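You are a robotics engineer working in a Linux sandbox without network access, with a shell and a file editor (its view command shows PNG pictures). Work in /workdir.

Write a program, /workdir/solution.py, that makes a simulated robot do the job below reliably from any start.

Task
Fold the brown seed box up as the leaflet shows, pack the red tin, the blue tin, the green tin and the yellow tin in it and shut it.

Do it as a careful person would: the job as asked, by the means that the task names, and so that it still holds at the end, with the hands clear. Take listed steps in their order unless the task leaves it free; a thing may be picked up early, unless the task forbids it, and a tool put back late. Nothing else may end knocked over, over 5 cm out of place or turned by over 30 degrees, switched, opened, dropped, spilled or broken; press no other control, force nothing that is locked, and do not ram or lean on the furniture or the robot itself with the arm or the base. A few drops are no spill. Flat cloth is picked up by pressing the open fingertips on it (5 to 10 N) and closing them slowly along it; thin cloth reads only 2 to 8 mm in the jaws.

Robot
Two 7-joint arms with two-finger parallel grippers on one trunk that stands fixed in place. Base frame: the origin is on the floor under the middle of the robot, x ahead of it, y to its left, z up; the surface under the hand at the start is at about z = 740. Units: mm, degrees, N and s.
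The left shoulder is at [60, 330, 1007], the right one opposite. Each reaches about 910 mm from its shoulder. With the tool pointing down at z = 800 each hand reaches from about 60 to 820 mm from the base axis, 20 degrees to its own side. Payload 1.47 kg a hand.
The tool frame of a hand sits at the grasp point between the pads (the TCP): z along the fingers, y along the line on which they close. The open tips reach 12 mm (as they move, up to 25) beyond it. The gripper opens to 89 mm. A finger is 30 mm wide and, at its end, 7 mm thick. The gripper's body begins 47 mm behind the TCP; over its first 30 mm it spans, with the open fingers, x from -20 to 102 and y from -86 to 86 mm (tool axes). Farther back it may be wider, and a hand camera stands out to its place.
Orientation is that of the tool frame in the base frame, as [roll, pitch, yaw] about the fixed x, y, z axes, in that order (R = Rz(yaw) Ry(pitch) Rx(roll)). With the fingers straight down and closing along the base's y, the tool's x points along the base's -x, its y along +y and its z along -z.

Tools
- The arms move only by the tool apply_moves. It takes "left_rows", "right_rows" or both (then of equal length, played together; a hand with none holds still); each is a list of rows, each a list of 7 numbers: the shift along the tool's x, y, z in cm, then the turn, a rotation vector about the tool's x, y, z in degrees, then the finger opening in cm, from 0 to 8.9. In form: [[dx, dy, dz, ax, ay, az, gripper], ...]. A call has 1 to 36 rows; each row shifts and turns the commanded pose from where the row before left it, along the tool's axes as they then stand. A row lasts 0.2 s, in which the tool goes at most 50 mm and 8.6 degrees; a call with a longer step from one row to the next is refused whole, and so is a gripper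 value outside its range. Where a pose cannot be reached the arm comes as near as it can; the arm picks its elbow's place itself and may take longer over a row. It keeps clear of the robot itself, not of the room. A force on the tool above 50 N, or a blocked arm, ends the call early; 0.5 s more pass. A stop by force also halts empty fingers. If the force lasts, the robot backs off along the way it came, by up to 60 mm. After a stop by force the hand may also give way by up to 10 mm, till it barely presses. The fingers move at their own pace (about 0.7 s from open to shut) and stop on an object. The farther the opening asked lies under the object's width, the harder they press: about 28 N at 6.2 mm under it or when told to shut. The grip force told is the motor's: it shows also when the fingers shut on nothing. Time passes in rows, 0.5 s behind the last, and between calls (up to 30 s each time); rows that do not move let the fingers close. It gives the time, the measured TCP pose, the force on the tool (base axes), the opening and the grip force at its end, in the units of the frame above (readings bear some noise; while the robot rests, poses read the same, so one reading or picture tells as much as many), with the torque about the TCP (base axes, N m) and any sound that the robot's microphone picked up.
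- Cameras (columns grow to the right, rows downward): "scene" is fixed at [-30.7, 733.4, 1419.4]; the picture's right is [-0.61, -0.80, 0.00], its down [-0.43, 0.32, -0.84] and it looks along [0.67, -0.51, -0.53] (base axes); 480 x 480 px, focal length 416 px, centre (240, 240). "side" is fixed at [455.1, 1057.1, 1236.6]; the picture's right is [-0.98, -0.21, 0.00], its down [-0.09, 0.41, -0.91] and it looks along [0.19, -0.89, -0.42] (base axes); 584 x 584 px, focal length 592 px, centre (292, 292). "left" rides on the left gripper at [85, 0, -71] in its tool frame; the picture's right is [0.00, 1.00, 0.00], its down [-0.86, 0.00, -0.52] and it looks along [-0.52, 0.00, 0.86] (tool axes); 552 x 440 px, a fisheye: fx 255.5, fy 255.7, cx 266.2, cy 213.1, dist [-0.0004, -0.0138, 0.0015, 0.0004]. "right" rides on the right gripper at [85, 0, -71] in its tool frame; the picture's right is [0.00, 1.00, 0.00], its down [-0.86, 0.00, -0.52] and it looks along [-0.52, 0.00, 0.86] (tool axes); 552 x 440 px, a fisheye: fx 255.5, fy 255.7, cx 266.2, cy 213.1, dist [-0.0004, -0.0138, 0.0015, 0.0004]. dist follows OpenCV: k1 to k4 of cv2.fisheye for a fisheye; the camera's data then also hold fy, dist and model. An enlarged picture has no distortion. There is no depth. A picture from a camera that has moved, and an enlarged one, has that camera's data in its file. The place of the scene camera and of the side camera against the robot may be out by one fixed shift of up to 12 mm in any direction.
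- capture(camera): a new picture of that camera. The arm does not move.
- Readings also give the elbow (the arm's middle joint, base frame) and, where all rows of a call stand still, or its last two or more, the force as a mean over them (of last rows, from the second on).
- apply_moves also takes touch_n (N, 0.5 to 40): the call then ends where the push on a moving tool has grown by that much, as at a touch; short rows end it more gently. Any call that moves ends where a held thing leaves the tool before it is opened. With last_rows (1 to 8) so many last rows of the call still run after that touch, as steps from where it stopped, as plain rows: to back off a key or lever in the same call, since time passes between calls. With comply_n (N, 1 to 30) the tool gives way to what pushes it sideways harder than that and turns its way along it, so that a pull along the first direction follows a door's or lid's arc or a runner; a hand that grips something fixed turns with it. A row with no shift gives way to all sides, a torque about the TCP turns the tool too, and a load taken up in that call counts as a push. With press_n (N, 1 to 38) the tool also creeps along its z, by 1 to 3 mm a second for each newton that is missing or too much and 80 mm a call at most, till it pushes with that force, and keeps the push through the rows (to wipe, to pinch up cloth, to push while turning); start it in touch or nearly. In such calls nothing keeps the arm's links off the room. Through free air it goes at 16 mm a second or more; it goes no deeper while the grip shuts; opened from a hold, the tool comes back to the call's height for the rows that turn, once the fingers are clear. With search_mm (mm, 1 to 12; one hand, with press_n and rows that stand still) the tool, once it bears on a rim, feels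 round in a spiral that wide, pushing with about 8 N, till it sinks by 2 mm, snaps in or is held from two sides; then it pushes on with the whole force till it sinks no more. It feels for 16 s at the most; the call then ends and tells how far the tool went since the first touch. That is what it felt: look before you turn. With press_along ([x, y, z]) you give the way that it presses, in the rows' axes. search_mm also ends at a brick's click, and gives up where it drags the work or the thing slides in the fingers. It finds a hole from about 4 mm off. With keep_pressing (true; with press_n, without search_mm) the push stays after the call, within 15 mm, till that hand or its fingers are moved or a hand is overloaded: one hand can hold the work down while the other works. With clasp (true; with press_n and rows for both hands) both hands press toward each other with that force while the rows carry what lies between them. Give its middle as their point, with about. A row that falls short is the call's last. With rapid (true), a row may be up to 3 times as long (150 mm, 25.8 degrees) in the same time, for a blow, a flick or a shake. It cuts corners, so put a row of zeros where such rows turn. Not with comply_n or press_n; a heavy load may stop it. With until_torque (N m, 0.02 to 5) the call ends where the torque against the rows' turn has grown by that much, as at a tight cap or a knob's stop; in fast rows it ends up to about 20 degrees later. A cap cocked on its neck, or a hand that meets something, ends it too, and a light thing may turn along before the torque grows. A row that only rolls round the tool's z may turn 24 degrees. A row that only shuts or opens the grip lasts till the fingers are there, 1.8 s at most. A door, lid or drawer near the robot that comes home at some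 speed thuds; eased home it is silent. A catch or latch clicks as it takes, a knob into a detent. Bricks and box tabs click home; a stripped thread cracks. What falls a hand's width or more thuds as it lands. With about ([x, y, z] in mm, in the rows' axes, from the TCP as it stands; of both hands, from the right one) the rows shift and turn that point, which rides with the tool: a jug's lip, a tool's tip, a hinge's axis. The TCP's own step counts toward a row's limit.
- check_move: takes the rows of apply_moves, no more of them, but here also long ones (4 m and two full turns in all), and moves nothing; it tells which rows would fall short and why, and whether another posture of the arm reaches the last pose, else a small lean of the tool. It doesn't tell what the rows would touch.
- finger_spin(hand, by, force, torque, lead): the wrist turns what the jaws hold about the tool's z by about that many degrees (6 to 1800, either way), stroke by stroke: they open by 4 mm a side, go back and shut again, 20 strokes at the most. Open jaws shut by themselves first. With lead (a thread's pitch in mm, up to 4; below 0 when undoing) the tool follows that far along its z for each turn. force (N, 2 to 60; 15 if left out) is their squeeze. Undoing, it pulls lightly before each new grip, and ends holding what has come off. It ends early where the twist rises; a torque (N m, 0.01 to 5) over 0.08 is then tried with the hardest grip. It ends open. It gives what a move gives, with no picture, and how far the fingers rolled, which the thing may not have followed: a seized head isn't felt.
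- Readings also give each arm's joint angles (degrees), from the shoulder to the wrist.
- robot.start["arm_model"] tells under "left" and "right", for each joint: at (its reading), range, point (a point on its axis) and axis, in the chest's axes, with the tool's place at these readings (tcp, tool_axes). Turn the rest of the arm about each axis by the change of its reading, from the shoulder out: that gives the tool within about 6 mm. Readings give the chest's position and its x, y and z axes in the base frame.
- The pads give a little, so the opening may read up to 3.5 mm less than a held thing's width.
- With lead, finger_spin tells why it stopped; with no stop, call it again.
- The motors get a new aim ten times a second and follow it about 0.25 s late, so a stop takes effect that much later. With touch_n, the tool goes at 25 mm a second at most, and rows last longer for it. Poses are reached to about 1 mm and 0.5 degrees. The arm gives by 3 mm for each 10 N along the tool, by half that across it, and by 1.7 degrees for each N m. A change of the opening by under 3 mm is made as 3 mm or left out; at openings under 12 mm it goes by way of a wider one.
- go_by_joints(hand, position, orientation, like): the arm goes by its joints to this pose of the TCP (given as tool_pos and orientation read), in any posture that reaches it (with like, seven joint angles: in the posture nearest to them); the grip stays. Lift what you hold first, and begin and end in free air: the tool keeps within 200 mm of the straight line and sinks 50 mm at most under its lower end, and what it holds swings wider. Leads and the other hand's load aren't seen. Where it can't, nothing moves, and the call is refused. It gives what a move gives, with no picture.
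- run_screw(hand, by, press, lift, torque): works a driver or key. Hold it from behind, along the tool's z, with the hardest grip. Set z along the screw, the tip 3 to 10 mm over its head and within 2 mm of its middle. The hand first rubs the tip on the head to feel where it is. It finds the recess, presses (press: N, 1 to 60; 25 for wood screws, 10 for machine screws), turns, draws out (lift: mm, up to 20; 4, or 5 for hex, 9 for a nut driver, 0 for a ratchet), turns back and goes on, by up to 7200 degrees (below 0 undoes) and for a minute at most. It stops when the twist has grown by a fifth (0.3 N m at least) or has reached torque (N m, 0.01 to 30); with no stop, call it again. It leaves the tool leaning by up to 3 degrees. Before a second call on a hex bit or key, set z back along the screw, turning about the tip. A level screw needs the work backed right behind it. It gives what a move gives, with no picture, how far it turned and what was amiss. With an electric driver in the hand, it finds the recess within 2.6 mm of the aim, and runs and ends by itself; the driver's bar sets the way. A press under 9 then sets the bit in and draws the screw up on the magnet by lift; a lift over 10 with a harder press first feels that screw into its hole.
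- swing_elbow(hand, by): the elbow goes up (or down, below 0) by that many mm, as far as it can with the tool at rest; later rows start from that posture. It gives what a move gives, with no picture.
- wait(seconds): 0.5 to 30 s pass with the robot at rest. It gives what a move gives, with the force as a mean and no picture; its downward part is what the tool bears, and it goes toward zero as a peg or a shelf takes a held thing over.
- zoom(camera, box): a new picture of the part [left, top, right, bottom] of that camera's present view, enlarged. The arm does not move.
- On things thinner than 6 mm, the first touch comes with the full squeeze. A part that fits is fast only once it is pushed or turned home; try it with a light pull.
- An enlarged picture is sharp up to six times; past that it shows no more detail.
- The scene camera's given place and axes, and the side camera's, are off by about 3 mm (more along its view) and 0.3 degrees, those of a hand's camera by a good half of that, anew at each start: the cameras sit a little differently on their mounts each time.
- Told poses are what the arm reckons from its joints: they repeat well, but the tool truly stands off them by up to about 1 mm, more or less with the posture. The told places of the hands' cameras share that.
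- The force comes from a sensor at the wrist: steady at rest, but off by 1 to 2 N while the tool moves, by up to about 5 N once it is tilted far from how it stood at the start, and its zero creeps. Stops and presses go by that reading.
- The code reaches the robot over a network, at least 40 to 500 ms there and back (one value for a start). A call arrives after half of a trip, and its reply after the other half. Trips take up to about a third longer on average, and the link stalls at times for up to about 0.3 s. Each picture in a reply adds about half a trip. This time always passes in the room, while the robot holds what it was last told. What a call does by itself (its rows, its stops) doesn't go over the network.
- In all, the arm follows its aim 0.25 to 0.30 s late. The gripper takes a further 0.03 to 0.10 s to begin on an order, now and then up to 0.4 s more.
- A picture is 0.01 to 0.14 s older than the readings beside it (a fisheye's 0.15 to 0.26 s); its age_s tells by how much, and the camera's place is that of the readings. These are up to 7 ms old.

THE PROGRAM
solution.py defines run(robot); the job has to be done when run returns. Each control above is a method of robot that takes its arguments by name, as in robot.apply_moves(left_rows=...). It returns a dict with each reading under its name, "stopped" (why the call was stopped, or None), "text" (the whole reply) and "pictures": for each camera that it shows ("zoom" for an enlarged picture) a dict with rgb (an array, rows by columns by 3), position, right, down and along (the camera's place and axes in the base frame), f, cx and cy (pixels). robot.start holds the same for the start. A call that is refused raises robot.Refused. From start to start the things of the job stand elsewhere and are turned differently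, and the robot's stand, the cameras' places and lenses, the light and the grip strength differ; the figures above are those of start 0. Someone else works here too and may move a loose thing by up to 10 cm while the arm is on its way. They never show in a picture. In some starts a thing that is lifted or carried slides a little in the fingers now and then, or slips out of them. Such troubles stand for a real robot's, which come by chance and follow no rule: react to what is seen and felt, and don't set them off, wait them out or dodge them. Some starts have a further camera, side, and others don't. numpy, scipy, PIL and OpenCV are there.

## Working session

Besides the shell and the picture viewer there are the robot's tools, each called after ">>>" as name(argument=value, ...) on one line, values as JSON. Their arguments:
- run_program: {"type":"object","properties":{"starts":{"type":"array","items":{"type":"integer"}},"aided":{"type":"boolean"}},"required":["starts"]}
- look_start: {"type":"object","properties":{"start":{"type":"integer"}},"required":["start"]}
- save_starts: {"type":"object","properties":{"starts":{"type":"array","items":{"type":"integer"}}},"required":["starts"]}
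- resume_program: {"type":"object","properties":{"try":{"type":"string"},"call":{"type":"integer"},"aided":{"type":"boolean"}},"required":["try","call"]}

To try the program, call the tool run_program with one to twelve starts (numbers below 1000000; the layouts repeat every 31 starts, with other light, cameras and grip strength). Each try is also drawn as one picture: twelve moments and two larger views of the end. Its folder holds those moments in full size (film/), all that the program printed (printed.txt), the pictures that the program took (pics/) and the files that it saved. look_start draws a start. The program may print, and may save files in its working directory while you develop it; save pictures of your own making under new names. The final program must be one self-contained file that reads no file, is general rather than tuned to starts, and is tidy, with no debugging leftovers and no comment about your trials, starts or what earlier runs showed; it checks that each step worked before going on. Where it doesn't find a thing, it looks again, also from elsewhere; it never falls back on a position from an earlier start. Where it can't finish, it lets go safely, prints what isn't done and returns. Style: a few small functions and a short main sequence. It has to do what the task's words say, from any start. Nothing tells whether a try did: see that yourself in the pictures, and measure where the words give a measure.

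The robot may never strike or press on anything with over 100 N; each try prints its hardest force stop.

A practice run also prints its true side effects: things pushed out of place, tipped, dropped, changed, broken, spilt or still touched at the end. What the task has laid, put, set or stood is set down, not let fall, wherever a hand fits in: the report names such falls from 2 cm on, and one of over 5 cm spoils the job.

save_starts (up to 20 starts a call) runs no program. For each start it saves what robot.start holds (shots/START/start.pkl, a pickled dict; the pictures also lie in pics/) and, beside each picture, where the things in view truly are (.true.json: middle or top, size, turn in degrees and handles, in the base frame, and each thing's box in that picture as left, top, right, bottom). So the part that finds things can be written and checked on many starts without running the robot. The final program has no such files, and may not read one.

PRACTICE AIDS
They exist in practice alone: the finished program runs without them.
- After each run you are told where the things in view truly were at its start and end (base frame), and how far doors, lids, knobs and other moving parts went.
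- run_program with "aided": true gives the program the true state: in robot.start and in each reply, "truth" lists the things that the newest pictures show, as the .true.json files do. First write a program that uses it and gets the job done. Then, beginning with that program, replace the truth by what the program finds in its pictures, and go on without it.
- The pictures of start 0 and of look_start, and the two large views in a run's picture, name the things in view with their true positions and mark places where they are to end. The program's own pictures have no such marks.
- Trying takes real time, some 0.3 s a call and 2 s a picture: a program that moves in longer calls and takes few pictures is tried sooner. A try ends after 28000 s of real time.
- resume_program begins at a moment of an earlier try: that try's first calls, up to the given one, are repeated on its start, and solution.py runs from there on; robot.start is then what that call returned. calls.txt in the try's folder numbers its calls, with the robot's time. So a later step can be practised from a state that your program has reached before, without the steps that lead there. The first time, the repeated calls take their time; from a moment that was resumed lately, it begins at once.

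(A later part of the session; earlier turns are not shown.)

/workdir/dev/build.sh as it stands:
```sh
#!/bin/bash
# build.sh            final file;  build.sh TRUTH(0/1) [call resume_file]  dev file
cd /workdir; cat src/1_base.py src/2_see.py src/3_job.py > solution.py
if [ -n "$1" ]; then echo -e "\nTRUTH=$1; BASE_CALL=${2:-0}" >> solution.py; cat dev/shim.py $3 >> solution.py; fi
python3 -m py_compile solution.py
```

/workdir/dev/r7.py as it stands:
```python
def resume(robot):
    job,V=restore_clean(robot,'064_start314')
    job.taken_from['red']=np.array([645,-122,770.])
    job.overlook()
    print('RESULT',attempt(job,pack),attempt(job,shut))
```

```bash
cd /workdir && cat src/3_job.py | sed -n 1,430p
```

```text
# ---------------------------------------------------------------- looking and holding

class Job:
    """The arms, the cameras and what has been seen so far."""

    def __init__(self, robot):
        self.arms, self.eyes, self.box = Arms(robot), Eyes(robot), Box()
        self.edge = self.room = None
        self.middle = np.array([520, 170, TABLE])
        self.in_work, self.taken_from, self.angles_seen = [], {}, dict(self.box.angles)

    def find_box(self, views, creases=()):
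        """Places the box, and measures these creases, by some views; tells whether it was found."""
        box = self.box

        def judged(pose, angles, scanned=()):
            pose, angles = fit_box(views, pose, angles, self.edge)
            for panel in scanned:
                angles.update(scan_crease(views, pose, angles, self.edge, panel))
                pose, angles = fit_box(views, pose, angles, self.edge)
            return agreement(views, pose, angles, self.edge), pose, angles

        def best(*candidates):
            return max(candidates, key=lambda candidate: candidate[0])

        def searched(angles):
            return best(*(judged(pose, angles) for pose in search_box(views, angles, self.edge)))

        found = searched(box.angles) if box.pose is None else judged(box.pose, box.angles, creases)
        if found[0] < 0.85:
            found = best(found, searched(box.angles))
        if found[0] < 0.78 and creases:
            found = best(found, *(judged(*near[1:], creases) for near in (found, searched(self.angles_seen))))
        share, pose, angles = found
        if share > 0.7:
            box.pose = pose
            box.angles.update({each: angles[each] for panel in creases for each in folds(panel, angles)[0]})
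            self.angles_seen = dict(box.angles)
        return share > 0.7

    def look(self, hands=HANDS, creases=()):
        """Looks for the box with these hands' cameras; if need be from higher up, and with the scene camera."""
        self.arms.wait(0.5)
        for cameras in (hands, hands, (*hands, 'scene')):
            views = [self.eyes.view(camera) for camera in cameras]
            if self.find_box(views, creases):
                return views
            self.arms.travel({hand: frame([0, 20 * OUTWARD[hand], 45]) @ self.arms.aim[hand] for hand in hands})
        raise Trouble('the box is nowhere to be seen')

    def aside(self, hand, spread=170):
        """A pose out of the other hand's way, from which the camera overlooks the table."""
        out = OUTWARD[hand] * Y
        return tip_at(self.middle + spread * out + 180 * Z, leaning(out, 10))

    def unwind(self):
        """Takes the hands aside and the arms back into the usual posture."""
        self.arms.travel({hand: self.aside(hand) for hand in HANDS})
        for hand in HANDS:
            self.arms.rearrange(hand, self.aside(hand))

    def watch(self, *hands, y=0, creases=()):
        """Lifts hands to their own sides of the box and looks at it from there."""
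        centre = self.box.point([0, y, 115])
        self.arms.travel({hand: tip_at(centre + 120 * OUTWARD[hand] * Y, leaning(OUTWARD[hand] * Y, 22))
                          for hand in hands})
        return self.look(hands, creases)

    def overlook(self, creases=()):
        self.arms.travel({hand: self.aside(hand) for hand in HANDS})
        return self.look(HANDS, creases)

    def clearance(self, points):
        cells = np.moveaxis((points - GROUND[0, 0])[..., :2] / CELL, -1, 0)
        return ndimage.map_coordinates(self.room, cells, order=1, mode='nearest')


def survey(job):
    """Finds the table's edge, the blank and the free room on the table."""
    arms = job.arms
    first = [job.eyes.view(camera) for camera in (*HANDS, 'scene')]
    job.edge = table_edge(first[:2])
    for hand in HANDS:
        arms.rearrange(hand, job.aside(hand))
    views = job.overlook()
    job.edge = table_edge(views)
    job.room = free_room(first + views, job.box, job.edge)


def calibrate(job):
    """Learns how the hands' cameras sit on their mounts, by seeing the blank with the hands turned two ways."""
    centre = job.box.point([0, 90, 140])
    job.arms.travel({hand: tip_at(centre + 110 * OUTWARD[hand] * Y, tilted(0, 15 * OUTWARD[hand], X)) for hand in HANDS})
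    views, before = job.look(), job.box.pose
    views += job.watch(*HANDS, y=40)
    if not is_at(job.box, before, 12):
        raise Trouble('the blank has been moved')
    job.eyes.mounts = mount_errors(views, job.box.pose, job.edge)
    job.look()


@contextmanager
def holding(job, hand, way, axes, force=20, across=15):
    """A closed hand comes in along a way of points, pins the card at the last, and afterwards leaves again."""
    path = [job.box.tip(point, axes, across) for point in way]
    job.arms.travel({hand: path[0]})
    unloaded = job.arms.force(hand)
    job.arms.move({hand: path[1:-1] + [raised(path[-1][0], z) for z in (9, 5, 2, -1, -4)]})
    job.arms.press(hand, force, unloaded)
    yield
    job.arms.move({hand: [raised(path[-1][0], 9)] + path[-2::-1]})


@contextmanager
def holding_base(job, hand, toward=(1, 0), y=0):
    """One hand pins the base, and the other one looks whether the box is still where it was seen."""
    sign, before = job.box.side_of(hand), job.box.pose
    with holding(job, hand, [(20 * sign, y, 75), (20 * sign, y, 3)], leaning([sign * toward[0], toward[1], 0], 22)):
        job.watch(OTHER[hand])
        if not is_at(job.box, before, 12, 6):
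            raise Trouble('the box has been moved')
        yield


def crease(job, hand, panel, rest, fold, y=0):
    """Folds a panel, each time a little further, until it is seen to rest near enough to an angle."""
    job.in_work = [panel]
    for further in (0, 5, 10, None):
        if job.box.angles[panel] >= rest - 13:
            return
        if further is None:
            raise Trouble(f'the {panel} does not stay folded')
        fold(further)
        job.box.angles[panel] = rest
        job.watch(hand, y=y, creases=[panel])


def outer_face(hinge, outward, angle, radius, off=0, inward=Z):
    """A point on (or off) the outside of a panel that is folded from outward toward inward by an angle."""
    along, normal = cos(angle) * outward + sin(angle) * inward, sin(angle) * outward - cos(angle) * inward
    return hinge + radius * along + (HALF_CARD + off) * normal


# ---------------------------------------------------------------- moving the box

def station(job, x, yaw, part):
    """The pose at this x and yaw, nearest to the middle of the work, at which a panel has room beside it."""
    for y in job.middle[1] + np.arange(0, 70, 5):
        if job.clearance(moved(placed((x, y, yaw)), part)).min() > 12:
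            break
    return np.array([x, y, yaw])


def plan_route(job, goal):
    """Frames that lead the box to a goal, clear of other things and with its weight over the table."""
    pose = job.box.pose
    start, end = (moved(placed(p), BALANCE) for p in (pose, goal))
    turned = (goal[2] - pose[2] + 150) % 360 - 150
    rim = (border_points(panel_frames((0, 0, 0), job.box.angles))[::5] - BALANCE) @ [1, 1j, 0]

    def route(via):
        return np.vstack([np.linspace([*start[:2], 0], via, 11)[:-1], np.linspace(via, [*end[:2], turned], 11)])

    def cost(via):
        x, y, yaw = route(via).T
        swept = (x + 1j * y)[:, None] + np.exp(1j * np.radians(pose[2] + yaw))[:, None] * rim
        room = job.clearance(np.stack([swept.real, swept.imag, 0 * swept.real], -1))
        return abs(np.diff(swept, axis=0)).max(axis=1).sum() + 0.3 * (np.maximum(0, 30 - room.min(axis=1)) ** 2).sum()

    vias = [(x, y, share * turned) for x in job.edge + np.arange(55, 200, 20)
            for y in job.middle[1] + np.arange(-60, 150, 20) for share in np.linspace(0, 1, 6)]
    best = min(vias + [(*(start + end)[:2] / 2, turned / 2)], key=cost)
    return [placed((x, y, pose[2] + yaw)) @ frame(-BALANCE) for x, y, yaw in route(best)]


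def drag_spots(job, frames):
    """Two spots on the blank, far apart, that stay over the table and in the hands' reach along the frames."""
    flat = max(job.box.angles.values()) < 10
    spots = np.array([(x, y, 3) for x in range(-90, 91, 15) for y in range(-125, 251, 15)
                      if (abs(x) <= 75 and 170 < y < 225) or (flat and (abs(x) <= 45 or abs(y) < 90))])
    tracks = np.array([moved(T, spots) for T in frames])
    usable = {hand: ((tracks[..., 0] > job.edge + 30)
                     & (np.hypot(tracks[..., 0] - 60, tracks[..., 1] - 245 * OUTWARD[hand]) < 665)).all(axis=0)
              for hand in HANDS}
    apart = (tracks[:, :, None, 1] - tracks[:, None, :, 1]).min(axis=0)
    off_balance = np.linalg.norm((spots[:, None] + spots[None]) / 2 - BALANCE, axis=-1)
    allowed = usable['left'][:, None] & usable['right'] & (apart > 110)
    merit = np.where(allowed, np.minimum(apart, 220) - off_balance / 2, -np.inf)
    pair = np.unravel_index(np.argmax(merit), merit.shape)
    return dict(zip(HANDS, spots[list(pair)])) if np.isfinite(merit.max()) else None


def is_at(box, goal, within=6, degrees=3):
    return np.hypot(*(box.pose - goal)[:2]) < within and abs(wrap(box.pose[2] - goal[2])) < degrees


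def length_of(track):
    return np.linalg.norm(np.diff(track, axis=0), axis=1).sum()


def drag_tracks(job, goal):
    """The ways of two spots on the blank along as much of its route as one stroke can cover."""
    frames = plan_route(job, goal)
    for end in range(len(frames), 1, -1):
        spots = drag_spots(job, frames[:end]) or {}
        tracks = {hand: np.array([moved(T, spot) for T in frames[:end]]) for hand, spot in spots.items()}
        if tracks and max(map(length_of, tracks.values())) < 190:
            return tracks
    raise Trouble('the blank lies out of reach')


def drag(arms, tracks):
    """Presses two fingertips on the card and draws them along. The card lags, so they overshoot at both ends."""
    paths = {}
    for hand, track in tracks.items():
        stretched = track + (track - track.mean(axis=0)) * (0.2 + 8 / max(length_of(track), 14))
        paths[hand] = [tip_at(point, leaning(OUTWARD[hand] * Y, 20), 15) for point in stretched]
    arms.travel({hand: raised(paths[hand][0], 60) for hand in HANDS})
    unloaded = {hand: arms.force(hand)[2] for hand in HANDS}
    arms.move({hand: [raised(paths[hand][0], z) for z in (9, 5, 2, -1, -3, -5, -5)] for hand in HANDS})
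    depth = {hand: 5 + np.clip((10 + unloaded[hand] - arms.force(hand)[2]) / 2, -3, 3) for hand in HANDS}
    arms.move({hand: [raised(T, -depth[hand]) for T in paths[hand]] for hand in HANDS})
    arms.move({hand: [raised(paths[hand][-1], 60)] for hand in HANDS})


def drag_to_edge(job):
    """Slides the blank until its front end overhangs the table, unless it lies there."""
    goal = station(job, job.edge + 35, -90, [(148, y, 0) for y in range(-30, 130, 10)])
    for stroke in range(16):
        if is_at(job.box, goal, 5 if stroke else 13, 3 if stroke else 5):
            return
        drag(job.arms, drag_tracks(job, goal))
        job.overlook()
    raise Trouble('the blank does not slide to the edge of the table')


def carry(job, goal):
    """The left hand takes the tray by a side wall and moves it, just clear of the table, to a pose."""
    arms, box = job.arms, job.box
    hold = tip_at((81.5, 30, 10), tilted(0, 0, -Y))
    for _ in range(5):
        if is_at(box, goal, 10, 4):
            return
        frames = plan_route(job, goal)
        arms.travel({'right': job.aside('right', 330), 'left': (raised(frames[0] @ hold, 60), 30)})
        arms.move({'left': [frames[0] @ hold]}, step=15)
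        if 1 < arms.grip('left', 0) < 6:
            arms.move({'left': [raised(T @ hold, 8) for T in frames] + [frames[-1] @ hold]}, step=15, carrying=True)
            box.pose = goal
        arms.grip('left', 30)
        arms.shift('left', 70 * Z)
        job.watch(*HANDS, y=40)
    raise Trouble('the tray does not get to its place')


# ---------------------------------------------------------------- folding

def fold_flank(job, hand, part, y_lift, y_push, top, seconds):
    """Lifts a side or a lid wing where it overhangs the table, then pushes it over from behind."""
    box, sign = job.box, job.box.side_of(hand)
    hinge, rim = corners(flank(1, part))[0, 0], corners(flank(1, part))[:, 0].max()

    def finger(angle, y, off=0, beside=0):
        axes = leaning(sign * X, np.interp(angle, [110, 160], [25, 5]))
        radius, past = (rim - hinge, 10) if angle < 65 else (rim - hinge - 8.5, 0)
        point = outer_face([sign * (hinge + beside), y, HALF_CARD], sign * X, angle, radius, off)
        return box.tip(point + past * axes[:, 2], axes, -15)[0]

    now, lifted = box.angles[flank(sign, part)], top / 2
    if now < 30:
        path = [finger(now, y_lift, beside=14)] + [finger(a, y_lift) for a in np.arange(now, lifted, 7)]
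        path += [finger(lifted - 27, y, 3) for y in (y_lift, y_push)]
        now = lifted - 17
    else:
        path = [finger(now, y_push, beside=14)]
    path += [finger(a, y_push) for a in [*np.arange(now, top - 20, 8), *np.linspace(top - 20, top, 9)]]
    job.arms.descend(hand, path[0])
    job.arms.move({hand: path})
    job.arms.wait(seconds)
    clear = finger(66, y_push, 12)
    job.arms.move({hand: [finger(a, y_push) for a in np.arange(top - 20, 70, -15)] + [clear, raised(clear, 50)]})


def raise_side(job, hand):
    sign = job.box.side_of(hand)

    def fold(further):
        overhanging = job.edge - job.box.point([122 * sign, 0, 0])[0] - 23
        fold_flank(job, hand, 'side', min(overhanging, -58), -10, 170 + further, 15)
        # The ears meet the table on the way, which bends them back.
        job.box.angles.update({flank(sign, ear): -42 for ear in ('front ear', 'back ear')})

    crease(job, hand, flank(sign, 'side'), 95, fold)


def fold_ear(job, hand, end, top):
    """Sweeps the front (end -1) or back (end 1) ear of a raised side round into the box."""
    box, sign = job.box, job.box.side_of(hand)

    def finger(angle, off=0):
        hinge = [sign * (80 + np.interp(angle, [30, 80], [16, -18])),
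                 end * (74.7 + np.interp(angle, [-20, 20], [-8, 8])) - 1.5, 18]
        point = outer_face(hinge, end * Y, angle, 34.5 - 1.5 * end, off, -sign * X)
        return box.tip(point, tilted(15 * sign, 15 * (end < 0), sign * X))[0]

    now = min(60, box.angles[flank(sign, 'back ear' if end > 0 else 'front ear')] - 10)
    job.arms.travel({hand: raised(finger(now, 14), 50)})
    job.arms.move({hand: [finger(now, 14)] + [finger(a) for a in [*np.arange(now, top, 10), top]]}, step=15)
    job.arms.wait(4)
    job.arms.move({hand: [finger(top - 20), finger(top - 40), raised(finger(top - 40), 50)]}, step=15)


def square_side(job, hand):
    """Nudges a side upright again, since folding its ears levers it open."""
    sign = job.box.side_of(hand)
    path = [job.box.tip((sign * x, 0, z), leaning(sign * X, 25), -15) for x, z in ((108, 70), (108, 32), (80.5, 32))]
    job.arms.travel({hand: path[0]})
    job.arms.move({hand: path[1:] + path[-1:] * 4 + path[1::-1]})


def turn_ears_in(job, hand):
    sign = job.box.side_of(hand)
    crease(job, hand, flank(sign, 'back ear'), 90, lambda further: fold_ear(job, hand, 1, 172 + further))
    square_side(job, hand)
    crease(job, hand, flank(sign, 'front ear'), 83, lambda further: fold_ear(job, hand, -1, 155 + further))
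    square_side(job, hand)


def lift_from_beside(job, hand, under, reach_in, top, let_go, away=0):
    """Slips a slanting finger under an overhanging panel from the side, and folds the panel up to an angle.

    under(angle, off) is the fingertip's place at x = 0; away turns the hand off the table's edge."""
    sign = job.box.side_of(hand)

    def finger(angle, x=reach_in, off=0):
        return job.box.tip(under(angle, off) + sign * x * X, leaning([sign, away, 0], 45), -15)[0]

    leaving = finger(let_go, reach_in + 55, 8)
    job.arms.descend(hand, finger(0, reach_in + 45, 3), height=90)
    job.arms.move({hand: [finger(0, off=3)] + [finger(a) for a in np.linspace(0, top, 16)]})
    job.arms.wait(2)
    job.arms.move({hand: [finger(a) for a in np.linspace(top, let_go, 7)]
                   + [finger(let_go, off=8), leaving, raised(leaving, max(0, TABLE + 95 - leaving[2, 3]))]})


def raise_front_wall(job, hand):
    def under(angle, off):
        return outer_face([0, -86.5, -18.5], -Y, angle, np.interp(angle, [0, 60], [22, 42]), off)

    crease(job, hand, 'front wall', 46, lambda _: lift_from_beside(job, hand, under, 62, 90, 40))


def at_front_wall(box, y, z, opening=0, lean=25):
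    """The waypoint with the inner finger's pad at this place, counted from the front wall's crease."""
    return box.tip((40, y - 76.5, z), tilted(0, -lean, X), pad=-1, opening=opening)


def inner_wall_spot(front, top, inner):
    """Where the pad lies on the inner wall, next to a tab, at these angles."""
    hinge = outer_face(outer_face(HALF_CARD * Z, -Y, front, 43, -HALF_CARD), -Y, front + top, 7, -HALF_CARD)
    slope = front + top + inner
    return outer_face(hinge, -Y, slope, np.interp(slope, [100, 180], [32, 37]), 7 * max(0, sin(slope + 25)))[1:]


def rolling(box, stages, opening):
    """The path of a fingertip that takes front wall, wall top and inner wall through these triples of angles."""
    return [at_front_wall(box, *inner_wall_spot(*angles), opening)
            for a, b in zip(stages, stages[1:]) for angles in np.linspace(a, b, 5)]


def crease_wall_top(job, hand):
    """Pushes the front wall upright and its top over. The fingers stay shut, as one alone would give way."""
    arms, box = job.arms, job.box
    arms.travel({hand: at_front_wall(box, -85, 110, lean=0)})
    arms.travel({hand: at_front_wall(box, -88, 42, lean=0)})
    arms.move({hand: [at_front_wall(box, -89 * cos(a) - 9, 89 * sin(a) - 7.5, lean=np.interp(a, [35, 80], [0, 20]))
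                      for a in range(30, 86, 5)]})
    arms.move({hand: rolling(box, [(90, 5, 0), (90, 45, 5), (90, 85, 10)], 0)}, step=4)
    back = rolling(box, [(90, 85, 10), (62, 70, 10), (35, 45, 5)], 0)
    arms.move({hand: back + [raised(back[-1][0], 30)]}, step=10)
    box.angles.update({'wall top': 34, 'inner wall': 10})


def pinch_front_wall(arms, hand):
    """Closes the fingers astride the wall, easing it up while the tabs scrape on the base; then strokes it down."""
    for _ in range(10):
        if arms.grip(hand, 3) < 11.5:
            loose = arms.aim[hand] @ frame(2.5 * Y)
            arms.move({hand: [(loose, 13)] * 4 + [raised(loose, -4)] * 2}, step=2)
            arms.grip(hand, 35)
            arms.shift(hand, 45 * Z)
            return
        arms.shift(hand, 2 * Z)
    raise Trouble('the inner wall does not go down')


def roll_inner_wall(job, hand):
    """One finger rolls the inner wall over and down, while the other comes to back the front wall."""
    arms, box = job.arms, job.box

    def astride(inner):
        (y, z), lean = inner_wall_spot(90, min(92, 130 - 0.55 * inner), inner), np.interp(inner, [30, 56], [25, 0])
        return at_front_wall(box, y, z, (y + HALF_CARD) / cos(lean), lean)

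    top, inner = box.angles['wall top'], box.angles['inner wall']
    path = rolling(box, [(28, top, inner), (88, 62, inner), (90, 92, max(inner, 30))], 48)
    arms.travel({hand: (raised(path[0][0], 35), 48)})
    arms.move({hand: path}, step=5)
    box.angles.update({panel: 90 for panel in PANELS if box.angles[panel]}, **LOCKED)
    arms.clicks = 0
    arms.move({hand: [astride(a) for a in range(30, 103, 8) if a > inner for _ in range(2)]}, step=5)


def lock_front_wall(job, hand):
    """Folds the front wall up, its top over and the inner wall down, and presses till both tabs have clicked home."""
    arms, box = job.arms, job.box
    for force in (19, 24, 29, 34):
        raise_front_wall(job, hand)
        if not box.angles['wall top']:
            crease_wall_top(job, hand)
        if box.angles['front wall'] < 80:
            roll_inner_wall(job, hand)
        else:
            arms.descend(hand, *at_front_wall(box, 21, 12, 35, 0))
        pinch_front_wall(arms, hand)
        with holding(job, hand, [(0, -73, 62), (0, -73, 46)], tilted(0, 0, X), force, across=0):
            arms.wait(1)
        if arms.clicks >= 2:
```

```bash
cd /workdir && cat src/3_job.py | sed -n 430,860p
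```

```text
        if arms.clicks >= 2:
            return
        job.watch(hand, creases=job.in_work)
    raise Trouble('the tabs do not click into their slots')


def fold_first_side(job):
    drag_to_edge(job)
    if not job.eyes.mounts:
        calibrate(job)
    with holding_base(job, 'left'):
        raise_side(job, 'right')
    job.watch(*HANDS)


def fold_second_side(job):
    drag_to_edge(job)
    with holding_base(job, 'right'):
        raise_side(job, 'left')
        turn_ears_in(job, 'left')
    job.watch(*HANDS)


def fold_front(job):
    drag_to_edge(job)
    with holding_base(job, 'left', toward=(0.6, 0.8), y=25):
        if job.box.angles['front wall'] < 30:
            turn_ears_in(job, 'right')
        lock_front_wall(job, 'right')
    job.watch(*HANDS)


def lift_lid(job, reach_in, top, let_go):
    def under(angle, off):
        return outer_face([0, 83.5, -11], Y, angle, 149, 1.2 * off)

    lift_from_beside(job, 'right', under, reach_in, top, let_go, away=0.3)


def raise_back_wall(job):
    """Turns the tray round so that the lid overhangs the table, and lifts the back wall by the lid."""
    carry(job, station(job, job.edge + 196, 90, [(-135, y, 0) for y in range(-80, 190, 10)]))
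    with holding_base(job, 'left', toward=(1, -0.3), y=-10):
        crease(job, 'right', 'back wall', 40, lambda _: lift_lid(job, 98, 92, 36), y=100)
    job.watch(*HANDS, y=100)


@contextmanager
def holding_lid(job, hand):
    """Lays the raised lid flat on the table, which tips the empty tray up for good, and pins it there."""
    sign, angles = job.box.side_of(hand), job.box.angles
    way = [outer_face([-5 * sign, 76.5, HALF_CARD], Y, angle, 103.5, -3) for angle in (*range(64, 10, -6), 0)]
    with holding(job, hand, [way[0] + [0, 15, 25]] + way, leaning(sign * X, 25)):
        if not angles['base']:
            angles['base'] = angles['back wall'] = angles['back wall'] - 4
        job.watch(OTHER[hand], y=190)
        yield
    job.arms.shift(hand, 120 * OUTWARD[hand] * Y, step=40)


def fold_wing(job, hand):
    crease(job, hand, flank(job.box.side_of(hand), 'lid wing'), 59,
           lambda further: fold_flank(job, hand, 'lid wing', 236, 190, 122 + further, 0.5), y=190)


def fold_flap(job, hand, top):
    box, sign = job.box, job.box.side_of(hand)

    def under(angle, off):
        return outer_face([0, 270.6, -13.5], Y, angle, np.interp(angle, [0, 60], [20, 32]), off)

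    def finger(point):
        return box.tip(np.add(point, [5 * sign, 269.6, 0]), leaning(sign * X, 30), 15)[0]

    def pushing(angle, off=0):
        return finger(outer_face(HALF_CARD * Z, Y, angle, 27, off))

    if box.angles['lid flap'] < 20:
        lift_from_beside(job, hand, under, 50, 80, 40)
    job.arms.travel({hand: finger((0, 42, 60))})
    job.arms.move({hand: [finger((0, y, z)) for y, z in ((42, 0), (30, 2), (24, 8), (14, 16))]
                   + [pushing(a) for a in np.linspace(90, top, 8)]}, step=10)
    job.arms.wait(10)
    job.arms.move({hand: [pushing(a) for a in range(150, 70, -15)] + [pushing(75, 10), raised(pushing(75, 10), 50)]})


def fold_first_wing(job):
    with holding_lid(job, 'right'):
        fold_wing(job, 'left')


def fold_second_wing_and_flap(job):
    with holding_lid(job, 'left'):
        fold_wing(job, 'right')
        crease(job, 'right', 'lid flap', 87, lambda further: fold_flap(job, 'right', 155 + further), y=190)


def right_the_tray(job):
    """Lifts the lid a little, so that the tipped tray settles on its base again."""
    job.in_work = ['base']
    if job.box.angles['base'] > 15:
        lift_lid(job, 66, 26, 26)
    job.box.angles['base'] = 0
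    job.watch(*HANDS, y=40, creases=['back wall'])
    if job.box.angles['back wall'] < 20:
        job.box.angles.update({'base': 35, 'back wall': 35})
        raise Trouble('the tray stays tipped')


def bring_near(job):
    """Carries the tray to where both hands reach all of it, unless it stands there."""
    x = np.clip(job.box.pose[0], job.edge + 95, max(535, job.edge + 95))
    carry(job, station(job, max(x, 510), 90, [(-100, y, 0) for y in range(-80, 81, 10)]))


# ---------------------------------------------------------------- packing and shutting

PLACES = {'red': (34, -27), 'blue': (34, 30), 'green': (-34, -27), 'yellow': (-34, 30)}
RIGHT_SHOULDER = np.array([60, -330, 1007])


def overreach(T):
    """The shift by which the wrist lies beyond the right arm's reach at this tool pose."""
    arm = moved(T, -247 * Z) - RIGHT_SHOULDER
    return unit(arm) * max(0, np.linalg.norm(arm) - 685)


def over(point, z, azimuth=0, lean=20):
    """The pose of a hand that leans away from its camera, with the middle of its pads at a height over a point."""
    axes = leaning([cos(azimuth), sin(azimuth), 0], -lean)
    return frame([point[0], point[1], TABLE + z] - 20 * axes[:, 2], axes)


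def view_from_above(job, point, z):
    T = over(point, z)
    job.arms.travel({'right': (frame(-overreach(T)) @ T, 68)})
    return job.eyes.view('right')


def tins_below(job, point, z, reach):
    return find_tins(view_from_above(job, point, z), point, reach)


def spot_tin(job, colour):
    """Looks over the table for a tin and ends above it; gives the tins seen from there."""
    for x, y in ((60, -320), (20, -60), (120, -460), (-60, -420), (-60, -160), (140, -220)):
        tins = tins_below(job, job.middle + [x, y, 0], 200, 300)
        for _ in range(3):
            if colour in tins:
                aimed, tins = tins[colour], tins_below(job, tins[colour], 85, 150)
                if colour in tins and np.linalg.norm(tins[colour] - aimed) < 25:
                    return tins
    raise Trouble(f'the {colour} tin is nowhere to be seen')


def grip_azimuth(job, tin, others, lean=20):
    """The turn of the hand at which it reaches a tin and the fingers have room on both sides of it."""
    card = border_points(panel_frames(job.box.pose, job.box.angles))
    rims = [other + 24 * AROUND for other in others]
    things = np.vstack([card[(card[:, 2] > TABLE + 10) & (card[:, 2] < TABLE + 50)], *rims])[:, :2]

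    def room(azimuth):
        fingers = tin[:2] + np.outer([-38, 38], [-sin(azimuth), cos(azimuth)])
        return min(np.linalg.norm(things[:, None] - fingers, axis=-1).min(), 18) - abs(azimuth) / 100

    return max(range(-60, 120, 15), key=lambda a: room(a) - np.linalg.norm(overreach(over(tin, 20, a, lean))) / 4)


def packed(job):
    """Looks into the tray; gives the colours of the tins that lie on their places."""
    job.arms.travel({'left': job.aside('left', 230), 'right': (over(job.box.point([0, 0, 0]), 110), 68)})
    tins = find_tins(job.look()[1], job.box.pose, 120)
    return [colour for colour, tin in tins.items() if np.linalg.norm(tin - job.box.point([*PLACES[colour], 30])) < 10]


def grip_tin(arms, colour, T, widths=(42, 50)):
    """Lowers the right hand round a tin, feeling for anything in the way, and closes it."""
    arms.descend('right', T, 62, height=45)
    if not widths[0] < arms.grip('right', widths[0] - 2) < widths[1]:
        raise Trouble(f'the fingers miss the {colour} tin')


def pick_tin(job, colour):
    tins = spot_tin(job, colour)
    tin = tins.pop(colour)
    on_board = job.clearance(tin[None])[0] < 15
    grip_tin(job.arms, colour, over(tin, 21 if on_board else 18, grip_azimuth(job, tin, tins.values())))
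    job.taken_from.setdefault(colour, tin)


def set_tin_down(arms, goal, height=64):
    """Carries a tin just over the wall and lowers it till it touches; where something is in the way, back again."""
    for low in (goal, arms.aim['right']):
        above = [raised(T, TABLE + height - moved(T, 20 * Z)[2]) for T in (arms.aim['right'], low)]
        arms.move({'right': above}, step=25, carrying=True)
        arms.move({'right': [raised(low, -6)]}, step=4, touch_n=3)
        if arms.pose('right')[2, 3] < low[2, 3] + 12:
            break
    arms.grip('right', 54)
    arms.shift('right', 60 * Z)


def locate_fallen_tin(job, colour):
    """Looks for a tin by its paint along the way that it was carried and round it, then from several sides."""
    way = np.linspace(job.box.point([0, 0, 0]), job.taken_from[colour], 5)
    for point in (*way, *(way[::-2] + 170 * X), way[0] + [60, 90, 0], way[3] - 110 * X):
        patch = paint_patch(view_from_above(job, point - 45 * X, 150), colour, point, 220)
        if patch is not None:
            near = patch.mean(axis=0)
            views = [view_from_above(job, near - [x, y, 0], 130) for x, y in ((0, 10), (40, 120), (130, 20), (90, -70))]
            sights = [(view['position'], paint_patch(view, colour, near, 70)) for view in views]
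            sights = [sight for sight in sights if sight[1] is not None]
            if len(sights) > 2:
                return fit_tin(sights)
    return None


def fetch_tin(job, colour, middle):
    """Brings a far tin back as it lies, with the hand leaning toward its shoulder as far as it must."""
    azimuth, height = bearing(middle - RIGHT_SHOULDER), max(middle[2] + 4 - TABLE, 19)
    lean = next((lean for lean in range(20, 50, 5) if not overreach(over(middle, height, azimuth, lean)).any()), 50)
    grip_tin(job.arms, colour, over(middle, height, azimuth, lean), widths=(20, 54))
    set_tin_down(job.arms, over(job.taken_from[colour], height + 4, azimuth, lean), height=78)


def right_fallen_tin(job, colour):
    """Takes a tin that has slipped back to where it stood, label upward, unless it stands upright and in reach."""
    neighbours = [job.box.point([*PLACES[other], 0]) for other in job.taken_from if other != colour]
    for _ in range(4):
        middle, axis = locate_fallen_tin(job, colour) or (job.middle, Z)
        tilt = np.degrees(np.arccos(axis[2]))
        if tilt < 20 and middle[2] < TABLE + 28 and not overreach(over(middle, 20, 30)).any():
            return
        if tilt > 135:
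            azimuth, lean, turned = grip_azimuth(job, middle, neighbours, -12), -12, 70
        else:
            azimuth = (bearing(axis) + 60) % 180 - 60
            lean, turned = 15, min(tilt, 42) * cos(bearing(axis) - azimuth)
        grip = over(middle + 6 * axis, max(middle[2] + 4 - TABLE, 19 + 7 * sin(tilt)), azimuth, lean)
        if np.linalg.norm(overreach(grip)) > 12:
            fetch_tin(job, colour, middle)
        else:
            grip_tin(job.arms, colour, grip)
            set_tin_down(job.arms, over(job.taken_from[colour], 29, 100, lean + turned), height=78)


def pack(job):
    """Packs tins until all four are seen on their places in the tray."""
    job.in_work = []
    job.unwind()
    for _ in range(3 * len(PLACES)):
        inside = packed(job)
        bring_near(job)
        colour = next((colour for colour in PLACES if colour not in inside), None)
        if not colour:
            return
        job.arms.travel({'left': job.aside('left', 230)})
        if colour in job.taken_from:
            right_fallen_tin(job, colour)
        pick_tin(job, colour)
        set_tin_down(job.arms, over(job.box.point([*PLACES[colour], 0]), 18, job.box.pose[2] - 90))
    raise Trouble('the tins do not get to their places')


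def lid_point(back_wall, lid, x, radius, off=0):
    """A point on the outside of the lid, for these angles of the back wall and the lid."""
    hinge = np.array([x, 76.5 + 43.1 * cos(back_wall), HALF_CARD + 43.1 * sin(back_wall)])
    return outer_face(hinge, Y, back_wall + lid, radius, off)


def behind_lid(box, back_wall, lid, off=0, x=0, radius=125):
    """The waypoint of a closed right hand that pushes the lid from behind."""
    if back_wall + lid < 90:
        point = lid_point(back_wall, lid, x, 144.5, off) - 22 * Z
    else:
        point = lid_point(back_wall, lid, x, radius, off)
    return box.tip(point + 7 * Y, tilted(-20, 0, X), -15)


def astride_wing(box, hand, lid, x, opening=33, off=0):
    """The waypoint of a hand with one finger on the lid at x and the other on the wing beside it."""
    sign, slope = box.side_of(hand), max(90 + lid, 128)
    axes = pointing([1.15 * sign * cos(slope), 0, -1], [0, cos(slope), sin(slope)])
    pad = np.sign(axes[:, 1] @ [0, sin(slope), -cos(slope)])
    return box.tip(lid_point(90, lid, sign * x, 115, off) + axes[:, 2], axes, 14, pad, opening)


def swing_lid_over(job):
    """With the left hand on the front wall, the right one brings the lid over till the wings near the sides."""
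    arms, box = job.arms, job.box
    first, lid = box.angles['back wall'] - 6, min(box.angles['lid'], 35)
    arms.descend('right', frame(-25 * X) @ behind_lid(box, first, lid, 10)[0], height=160)
    with holding(job, 'left', [(35, -73, 85), (35, -73, 46)], tilted(20, -15, -Y), force=11, across=-8):
        arms.move({'right': [behind_lid(box, a, lid) for a in np.linspace(first, 90, 7)]
                   + [behind_lid(box, 90, a) for a in np.linspace(lid, 35, 5)[1:]]}, step=15)
        arms.move({'right': [astride_wing(box, 'right', 36, x, 0) for x in (10, 70)]
                   + [astride_wing(box, 'right', 38, 70, opening) for opening in (12, 20, 27, 33)]}, step=10)
    arms.shift('left', 125 * Y, step=40)


def guide_wings_in(job):
    arms, box = job.arms, job.box

    def both(*places, step):
        arms.move({hand: [astride_wing(box, hand, *place) for place in places] for hand in HANDS}, step)

    arms.travel({'left': astride_wing(box, 'left', 38, 135, off=8)})
    arms.move({'left': [astride_wing(box, 'left', 38, 70, off=8)]}, step=15)
    both((38, 70), (38, 52), step=3)
    both(*[(lid, 52) for lid in (45, 52, 58, 64)], step=5)
    both((64, 70), (64, 110, 33, 30), step=8)


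def tuck_flap_in(job):
    arms, box = job.arms, job.box

    def on_lid(lid, off=0):
        return behind_lid(box, 90, lid, off, -15, 110)

    def at_flap(y, z=53, x=20):
        return box.tip((x, y, z), tilted(20, -10, -Y), -15)

    arms.travel({'left': at_flap(-105, 70, 130), 'right': on_lid(62, 40)})
    arms.move({'left': [at_flap(-95)], 'right': [on_lid(62, 5)]}, step=15)
    arms.move({'right': [on_lid(70)]}, step=6)
    arms.move({'left': [at_flap(-63.5)]}, step=6)
    arms.move({'right': [on_lid(75), on_lid(80)]}, step=4)
    arms.move({'left': [at_flap(-95), at_flap(-100, 90, 150)]}, step=15)
    arms.move({'right': [on_lid(lid) for lid in (85, 88, 90, 91.5, 91.5)]}, step=4)
    arms.move({'right': [on_lid(90, 60)]}, step=15)


def shut(job):
    """Shuts the lid with its wings and its flap inside the walls, where they hold it."""
    angles = job.box.angles
    job.in_work = ['lid']
    job.unwind()
    job.watch(*HANDS, y=40)
    if angles['back wall'] < 80:
        bring_near(job)
        swing_lid_over(job)
        guide_wings_in(job)
        angles.update(lid_at(90, 62))
        job.look(creases=['lid'])
    if angles['back wall'] < 80:
        raise Trouble('the wings of the lid do not go in')
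    tuck_flap_in(job)
    angles.update(lid_at(90, 90))
    job.watch(*HANDS, creases=['lid'])
    if angles['back wall'] + angles['lid'] < 175:
        raise Trouble('the lid does not stay shut')


# ---------------------------------------------------------------- the job

STEPS = {
    'find the blank': survey,
    'fold one side up': fold_first_side,
    'fold the other side up and its ears in': fold_second_side,
    'fold the other ears in and the front wall up, over and down': fold_front,
    'fold the back wall up': raise_back_wall,
    'fold one wing of the lid in': fold_first_wing,
    'fold the other wing and the flap in': fold_second_wing_and_flap,
    'set the tray upright': right_the_tray,
    'pack the four tins': pack,
    'shut the lid': shut,
}


def let_go(arms):
    """Sets down what a hand holds, and draws both hands back along their fingers."""
    for hand in sorted(HANDS, key=lambda hand: arms.force(hand)[2]):
        if arms.width(hand) > arms.jaw[hand] + 1.5:
            arms.shift(hand, -60 * Z, step=4, touch_n=3)
        if arms.width(hand) > 1:
            arms.grip(hand, min(89, arms.width(hand) + 12))
        T = arms.pose(hand)
        arms.move({hand: [T @ frame(Z * min(0, T[2, 3] - TABLE - 160))]}, slack=np.inf)


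def attempt(job, step):
    """Runs a step. After trouble the hands let go, look again and take it up from where it stands."""
    troubles = (Trouble, job.arms.robot.Refused)
    for again in range(6):
        try:
            if again and job.room is not None:
                for hand in HANDS:
                    job.arms.rearrange(hand, job.aside(hand))
                job.overlook(job.in_work)
            step(job)
            return True
        except troubles as trouble:
            print('Trouble:', trouble)
            with suppress(*troubles):
                let_go(job.arms)
                job.arms.travel({hand: job.aside(hand) for hand in HANDS})
    return False


def run(robot):
    job, to_do = Job(robot), list(STEPS)
    while to_do and attempt(job, STEPS[to_do[0]]):
        to_do.pop(0)
    print('Not done: ' + '; '.join(to_do) if to_do else 'The box is folded, packed and shut.')
```

```bash
cd /workdir && dev/build.sh 1 308 "dev/clean.py dev/r7.py" && echo ok
```

```text
ok
```

>>> resume_program(try="064_start314", call=308, aided=true)

```text
start 314: the program ran to its end; ended at 960 s after 189 calls; force stops 0; side effects: none; picture: runs/068_start314/film.png
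truly, at the start (base frame, mm): brown seed box middle [585.0, 126.0, 741.0], turned 42.0 degrees; tin middle [645.0, -122.0, 758.0], turned 150.0 degrees; brown seed box inside top [584.0, 127.0, 743.0], turned 42.0 degrees; tin middle [565.0, -97.0, 758.0], turned 159.0 degrees; tin middle [620.0, -202.0, 758.0], turned 168.0 degrees; tin middle [540.0, -177.0, 758.0], turned 177.0 degrees; brown seed box left back ear middle [444.0, 130.0, 741.0], turned to 0.0 degrees (shut 90.0, open 0.0); brown seed box left side middle [508.0, 57.0, 741.0], turned to 0.0 degrees (shut 90.0, open 0.0); tin board middle [592.0, -149.0, 745.0], turned 162.0 degrees; brown seed box left lid wing middle [386.0, 208.0, 741.0], turned to 0.0 degrees (shut 90.0, open 0.0); brown seed box back wall middle [520.0, 199.0, 741.0], turned to -0.0 degrees (shut 90.0, open 0.0); brown seed box lid middle [458.0, 268.0, 741.0], turned to -0.0 degrees (shut 90.0, open 0.0); brown seed box left front ear middle [575.0, -18.0, 741.0], turned to -0.0 degrees (shut 90.0, open 0.0); brown seed box right back ear middle [597.0, 267.0, 741.0], turned to 0.0 degrees (shut 90.0, open 0.0); brown seed box front wall middle [651.0, 52.0, 741.0], turned to -0.0 degrees (shut 90.0, open 0.0); brown seed box lid flap middle [399.0, 335.0, 741.0], turned to 0.0 degrees (shut 90.0, open 0.0)
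truly, at the end (base frame, mm): brown seed box middle [537.0, 168.0, 741.0], turned 91.0 degrees; tin middle [565.0, 203.0, 755.0], turned 99.0 degrees; brown seed box inside top [535.0, 167.0, 743.0], turned 91.0 degrees; tin middle [510.0, 202.0, 755.0], turned 161.0 degrees; tin middle [567.0, 135.0, 755.0], turned 171.0 degrees; tin middle [510.0, 134.0, 755.0], turned 179.0 degrees; brown seed box left lid wing middle [536.0, 90.0, 766.0], turned to 87.8 degrees (shut 90.0, open 0.0); brown seed box left side middle [539.0, 87.0, 763.0], turned to 91.5 degrees (shut 90.0, open 0.0); brown seed box right lid wing middle [532.0, 245.0, 766.0], turned to 87.7 degrees (shut 90.0, open 0.0); brown seed box right side middle [535.0, 249.0, 763.0], turned to 90.9 degrees (shut 90.0, open 0.0); brown seed box left back ear middle [467.0, 109.0, 762.0], turned to 93.5 degrees (shut 90.0, open 0.0); brown seed box right back ear middle [463.0, 222.0, 763.0], turned to 91.7 degrees (shut 90.0, open 0.0); brown seed box right front ear middle [609.0, 223.0, 763.0], turned to 89.6 degrees (shut 90.0, open 0.0); brown seed box left front ear middle [611.0, 116.0, 762.0], turned to 89.6 degrees (shut 90.0, open 0.0); brown seed box lid middle [532.0, 167.0, 782.0], turned to 91.3 degrees (shut 90.0, open 0.0); brown seed box wall top middle [610.0, 169.0, 785.0], turned to 84.0 degrees (shut 90.0, open 0.0)
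truly, parts that move: brown seed box left back ear turns from 90 (shut) to 0 (open) degrees: 0 at the start, -74.4 to 163.2 on the way, 93.5 at the end; brown seed box left side turns from 90 (shut) to 0 (open) degrees: 0 at the start, 0 to 159.3 on the way, 91.5 at the end; brown seed box left lid wing turns from 90 (shut) to 0 (open) degrees: 0 at the start, 0 to 118.9 on the way, 87.8 at the end; brown seed box back wall turns from 90 (shut) to 0 (open) degrees: -0 at the start, -0.2 to 90.7 on the way, 90.6 at the end; brown seed box lid turns from 90 (shut) to 0 (open) degrees: -0 at the start, -0.9 to 91.3 on the way, 91.3 at the end; brown seed box left front ear turns from 90 (shut) to 0 (open) degrees: -0 at the start, -74.5 to 154.5 on the way, 89.6 at the end; brown seed box right back ear turns from 90 (shut) to 0 (open) degrees: 0 at the start, -71.8 to 160.3 on the way, 91.7 at the end; brown seed box front wall turns from 90 (shut) to 0 (open) degrees: -0 at the start, -1 to 90.6 on the way, 89.3 at the end
```

```bash
cd /workdir && cat runs/068_start314/printed.txt | head -20; cut -c1-200 runs/068_start314/log.txt | head -150
```

```text
310 t654 travel<overlook LS=92 RS=91 LW=62 LBE=94 RW=62 RBE=92 LFE=90 RFE=90 WT=84 box=533,169,741,90,0
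.311 t655 wait<look 
   see313 0.96 err 3.7,0.2,0.1 
.314 t656 travel<unwind 
315 t657 rearrange 
316 t658 rearrange 
317 t661 travel<packed rw67.8 IW=95 FW=89 BW=32
.318 t662 wait<look 
   see320 0.93 err 2.2,1.5,0.3 
   tins
.321 t664 travel<pack 
322 t665 travel<view_from_above FL=89
.324 t667 travel<view_from_above 
.326 t669 travel<view_from_above 
.328 t671 travel<view_from_above 
.330 t673 travel<view_from_above 
.331 t676 travel<view_from_above 
.333 t679 travel<descend rw62.1 
334 t682 descend 
335 t683 grip<grip_tin rw44.8 
336 t686 set_tin_down 
337 t690 set_tin_down  stopped in row 16 (right hand): the force on the tool changed by as much as was asked; the commanded pose now lies on the row's line, as far along as the tool got
338 t692 grip<set_tin_down rw53.8 
.339 t694 shift<set_tin_down 
.340 t697 travel<view_from_above rw67.5 
.342 t698 travel<view_from_above 
.344 t700 travel<view_from_above 
.346 t702 travel<view_from_above 
.348 t703 travel<view_from_above 
.350 t705 travel<view_from_above 
.352 t710 travel<descend rw61.4 
353 t713 descend 
354 t715 grip<grip_tin rw46.1 
355 t720 set_tin_down 
356 t723 set_tin_down  stopped in row 14 (right hand): the force on the tool changed by as much as was asked; the commanded pose now lies on the row's line, as far along as the tool got
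357 t725 grip<set_tin_down rw54.1 
.358 t726 shift<set_tin_down 
.359 t730 travel<view_from_above rw67.8 
.361 t732 travel<view_from_above 
.363 t733 travel<view_from_above 
.365 t735 travel<view_from_above 
.367 t736 travel<view_from_above 
.369 t738 travel<view_from_above 
.371 t740 travel<view_from_above 
.373 t745 travel<descend rw62.1 
374 t748 descend 
375 t749 grip<grip_tin rw46.4 
376 t752 set_tin_down 
377 t755 set_tin_down  stopped in row 13 (right hand): the force on the tool changed by as much as was asked; the commanded pose now lies on the row's line, as far along as the tool got
378 t756 grip<set_tin_down rw54.1 
.379 t758 shift<set_tin_down 
.380 t762 travel<view_from_above rw67.8 
.382 t764 travel<view_from_above 
.384 t766 travel<view_from_above 
.386 t767 travel<view_from_above 
.388 t768 travel<view_from_above 
.390 t770 travel<view_from_above 
.392 t773 travel<view_from_above 
   tins b0,1 r-1,1 g-1,1 y0,2
.394 t776 travel<view_from_above 
   tins g0,2 y1,3 b1,2 r-1,2
.396 t777 travel<descend rw62.1 
397 t780 descend 
398 t781 grip<grip_tin rw46.4 
399 t785 set_tin_down 
400 t788 set_tin_down  stopped in row 13 (right hand): the force on the tool changed by as much as was asked; the commanded pose now lies on the row's line, as far along as the tool got
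401 t790 grip<set_tin_down rw54.4 
.402 t793 shift<set_tin_down 
.403 t794 travel<packed rw68.5 
.404 t795 wait<look 
   see406 0.93 err 1.9,1.2,0.3 
   tins r-0,1
.407 t797 travel<pack 
.408 t799 travel<view_from_above 
   tins b0,0 g-1,0 y0,1
.410 t801 travel<view_from_above 
   tins y-1,5 b-1,3 g-2,5
.412 t802 travel<descend rw62.4 
413 t805 descend 
414 t806 grip<grip_tin rw46.7 
415 t810 set_tin_down 
416 t813 set_tin_down  stopped in row 14 (right hand): the force on the tool changed by as much as was asked; the commanded pose now lies on the row's line, as far along as the tool got
417 t815 grip<set_tin_down rw53.8 
.418 t817 shift<set_tin_down 
.419 t818 travel<packed rw67.5 
.420 t819 wait<look 
   see422 0.94 err 1.9,1.2,0.3 
   tins b1,1 r-0,1
.423 t821 travel<pack 
.424 t824 travel<view_from_above 
.425 t825 travel<view_from_above 
   tins g-1,1 y0,2
.427 t826 travel<view_from_above 
   tins y1,1 g-1,1
.429 t828 travel<descend rw61.4 
430 t830 descend 
431 t832 grip<grip_tin rw46.4 
432 t836 set_tin_down 
433 t839 set_tin_down  stopped in row 13 (right hand): the force on the tool changed by as much as was asked; the commanded pose now lies on the row's line, as far along as the tool got
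434 t840 grip<set_tin_down rw54.4 
.435 t842 shift<set_tin_down 
.436 t844 travel<packed rw68.5 
.437 t845 wait<look 
   see439 0.96 err 1.8,1.2,0.3 
   tins b1,1 g1,2 r-0,1
.440 t846 travel<pack 
.441 t850 travel<view_from_above 
   tins g2,-8 y0,2
.443 t852 travel<view_from_above 
.444 t853 travel<view_from_above 
   tins y-1,3
.446 t854 travel<descend rw62.4 
447 t857 descend 
448 t859 grip<grip_tin rw46.7 
449 t863 set_tin_down 
450 t866 set_tin_down  stopped in row 13 (right hand): the force on the tool changed by as much as was asked; the commanded pose now lies on the row's line, as far along as the tool got
451 t868 grip<set_tin_down rw53.8 
.452 t870 shift<set_tin_down 
.453 t872 travel<packed rw67.5 
.454 t873 wait<look 
   see456 0.95 err 2.0,1.0,0.3 
   tins b1,1 g1,2 y1,3 r-0,1
.457 t876 travel<unwind 
458 t877 rearrange 
459 t878 rearrange 
.460 t880 travel<watch 
.461 t881 wait<look 
   see463 0.97 err 3.3,0.9,0.1 
.464 t887 travel<descend 
.465 t888 travel<descend 
466 t895 descend FL=92
467 t898 travel<holding box=534,169,741,90,0
468 t900 holding lF-2,0,6 
.469 t901 shift<press lF-2,-1,7 
.470 t902 shift<press lF-2,-1,9 
.471 t903 shift<press lF-2,-1,9 
.472 t904 shift<press lF0,-1,8 
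473 t911 swing_lid_over lF0,-1,8 LID=34 FL=90 box=534,170,741,90,0
474 t915 swing_lid_over lF0,-1,8 rw32.6 LID=39 box=534,169,741,90,0
475 t917 holding 
.476 t919 shift<swing_lid_over 
477 t921 travel<guide_wings_in lw32.6 BW=91 box=534,170,741,90,0
478 t922 guide_wings_in 
479 t925 both lF0,3,0 lw33.6 rF0,-3,1 LW=91 RW=100 box=535,172,741,91,0
480 t928 both rF-1,-2,3 rw33.6 LW=93 RW=102 LID=64 box=536,172,742,91,0
481 t931 both lw32.6 rw32.3 LW=90 RW=89 box=536,167,741,91,0
.482 t932 wait<look 
   see484 0.89 err -2.6,1.6,0.0 LID~63 
.485 t938 travel<tuck_flap_in 
.486 t939 travel<tuck_flap_in 
```

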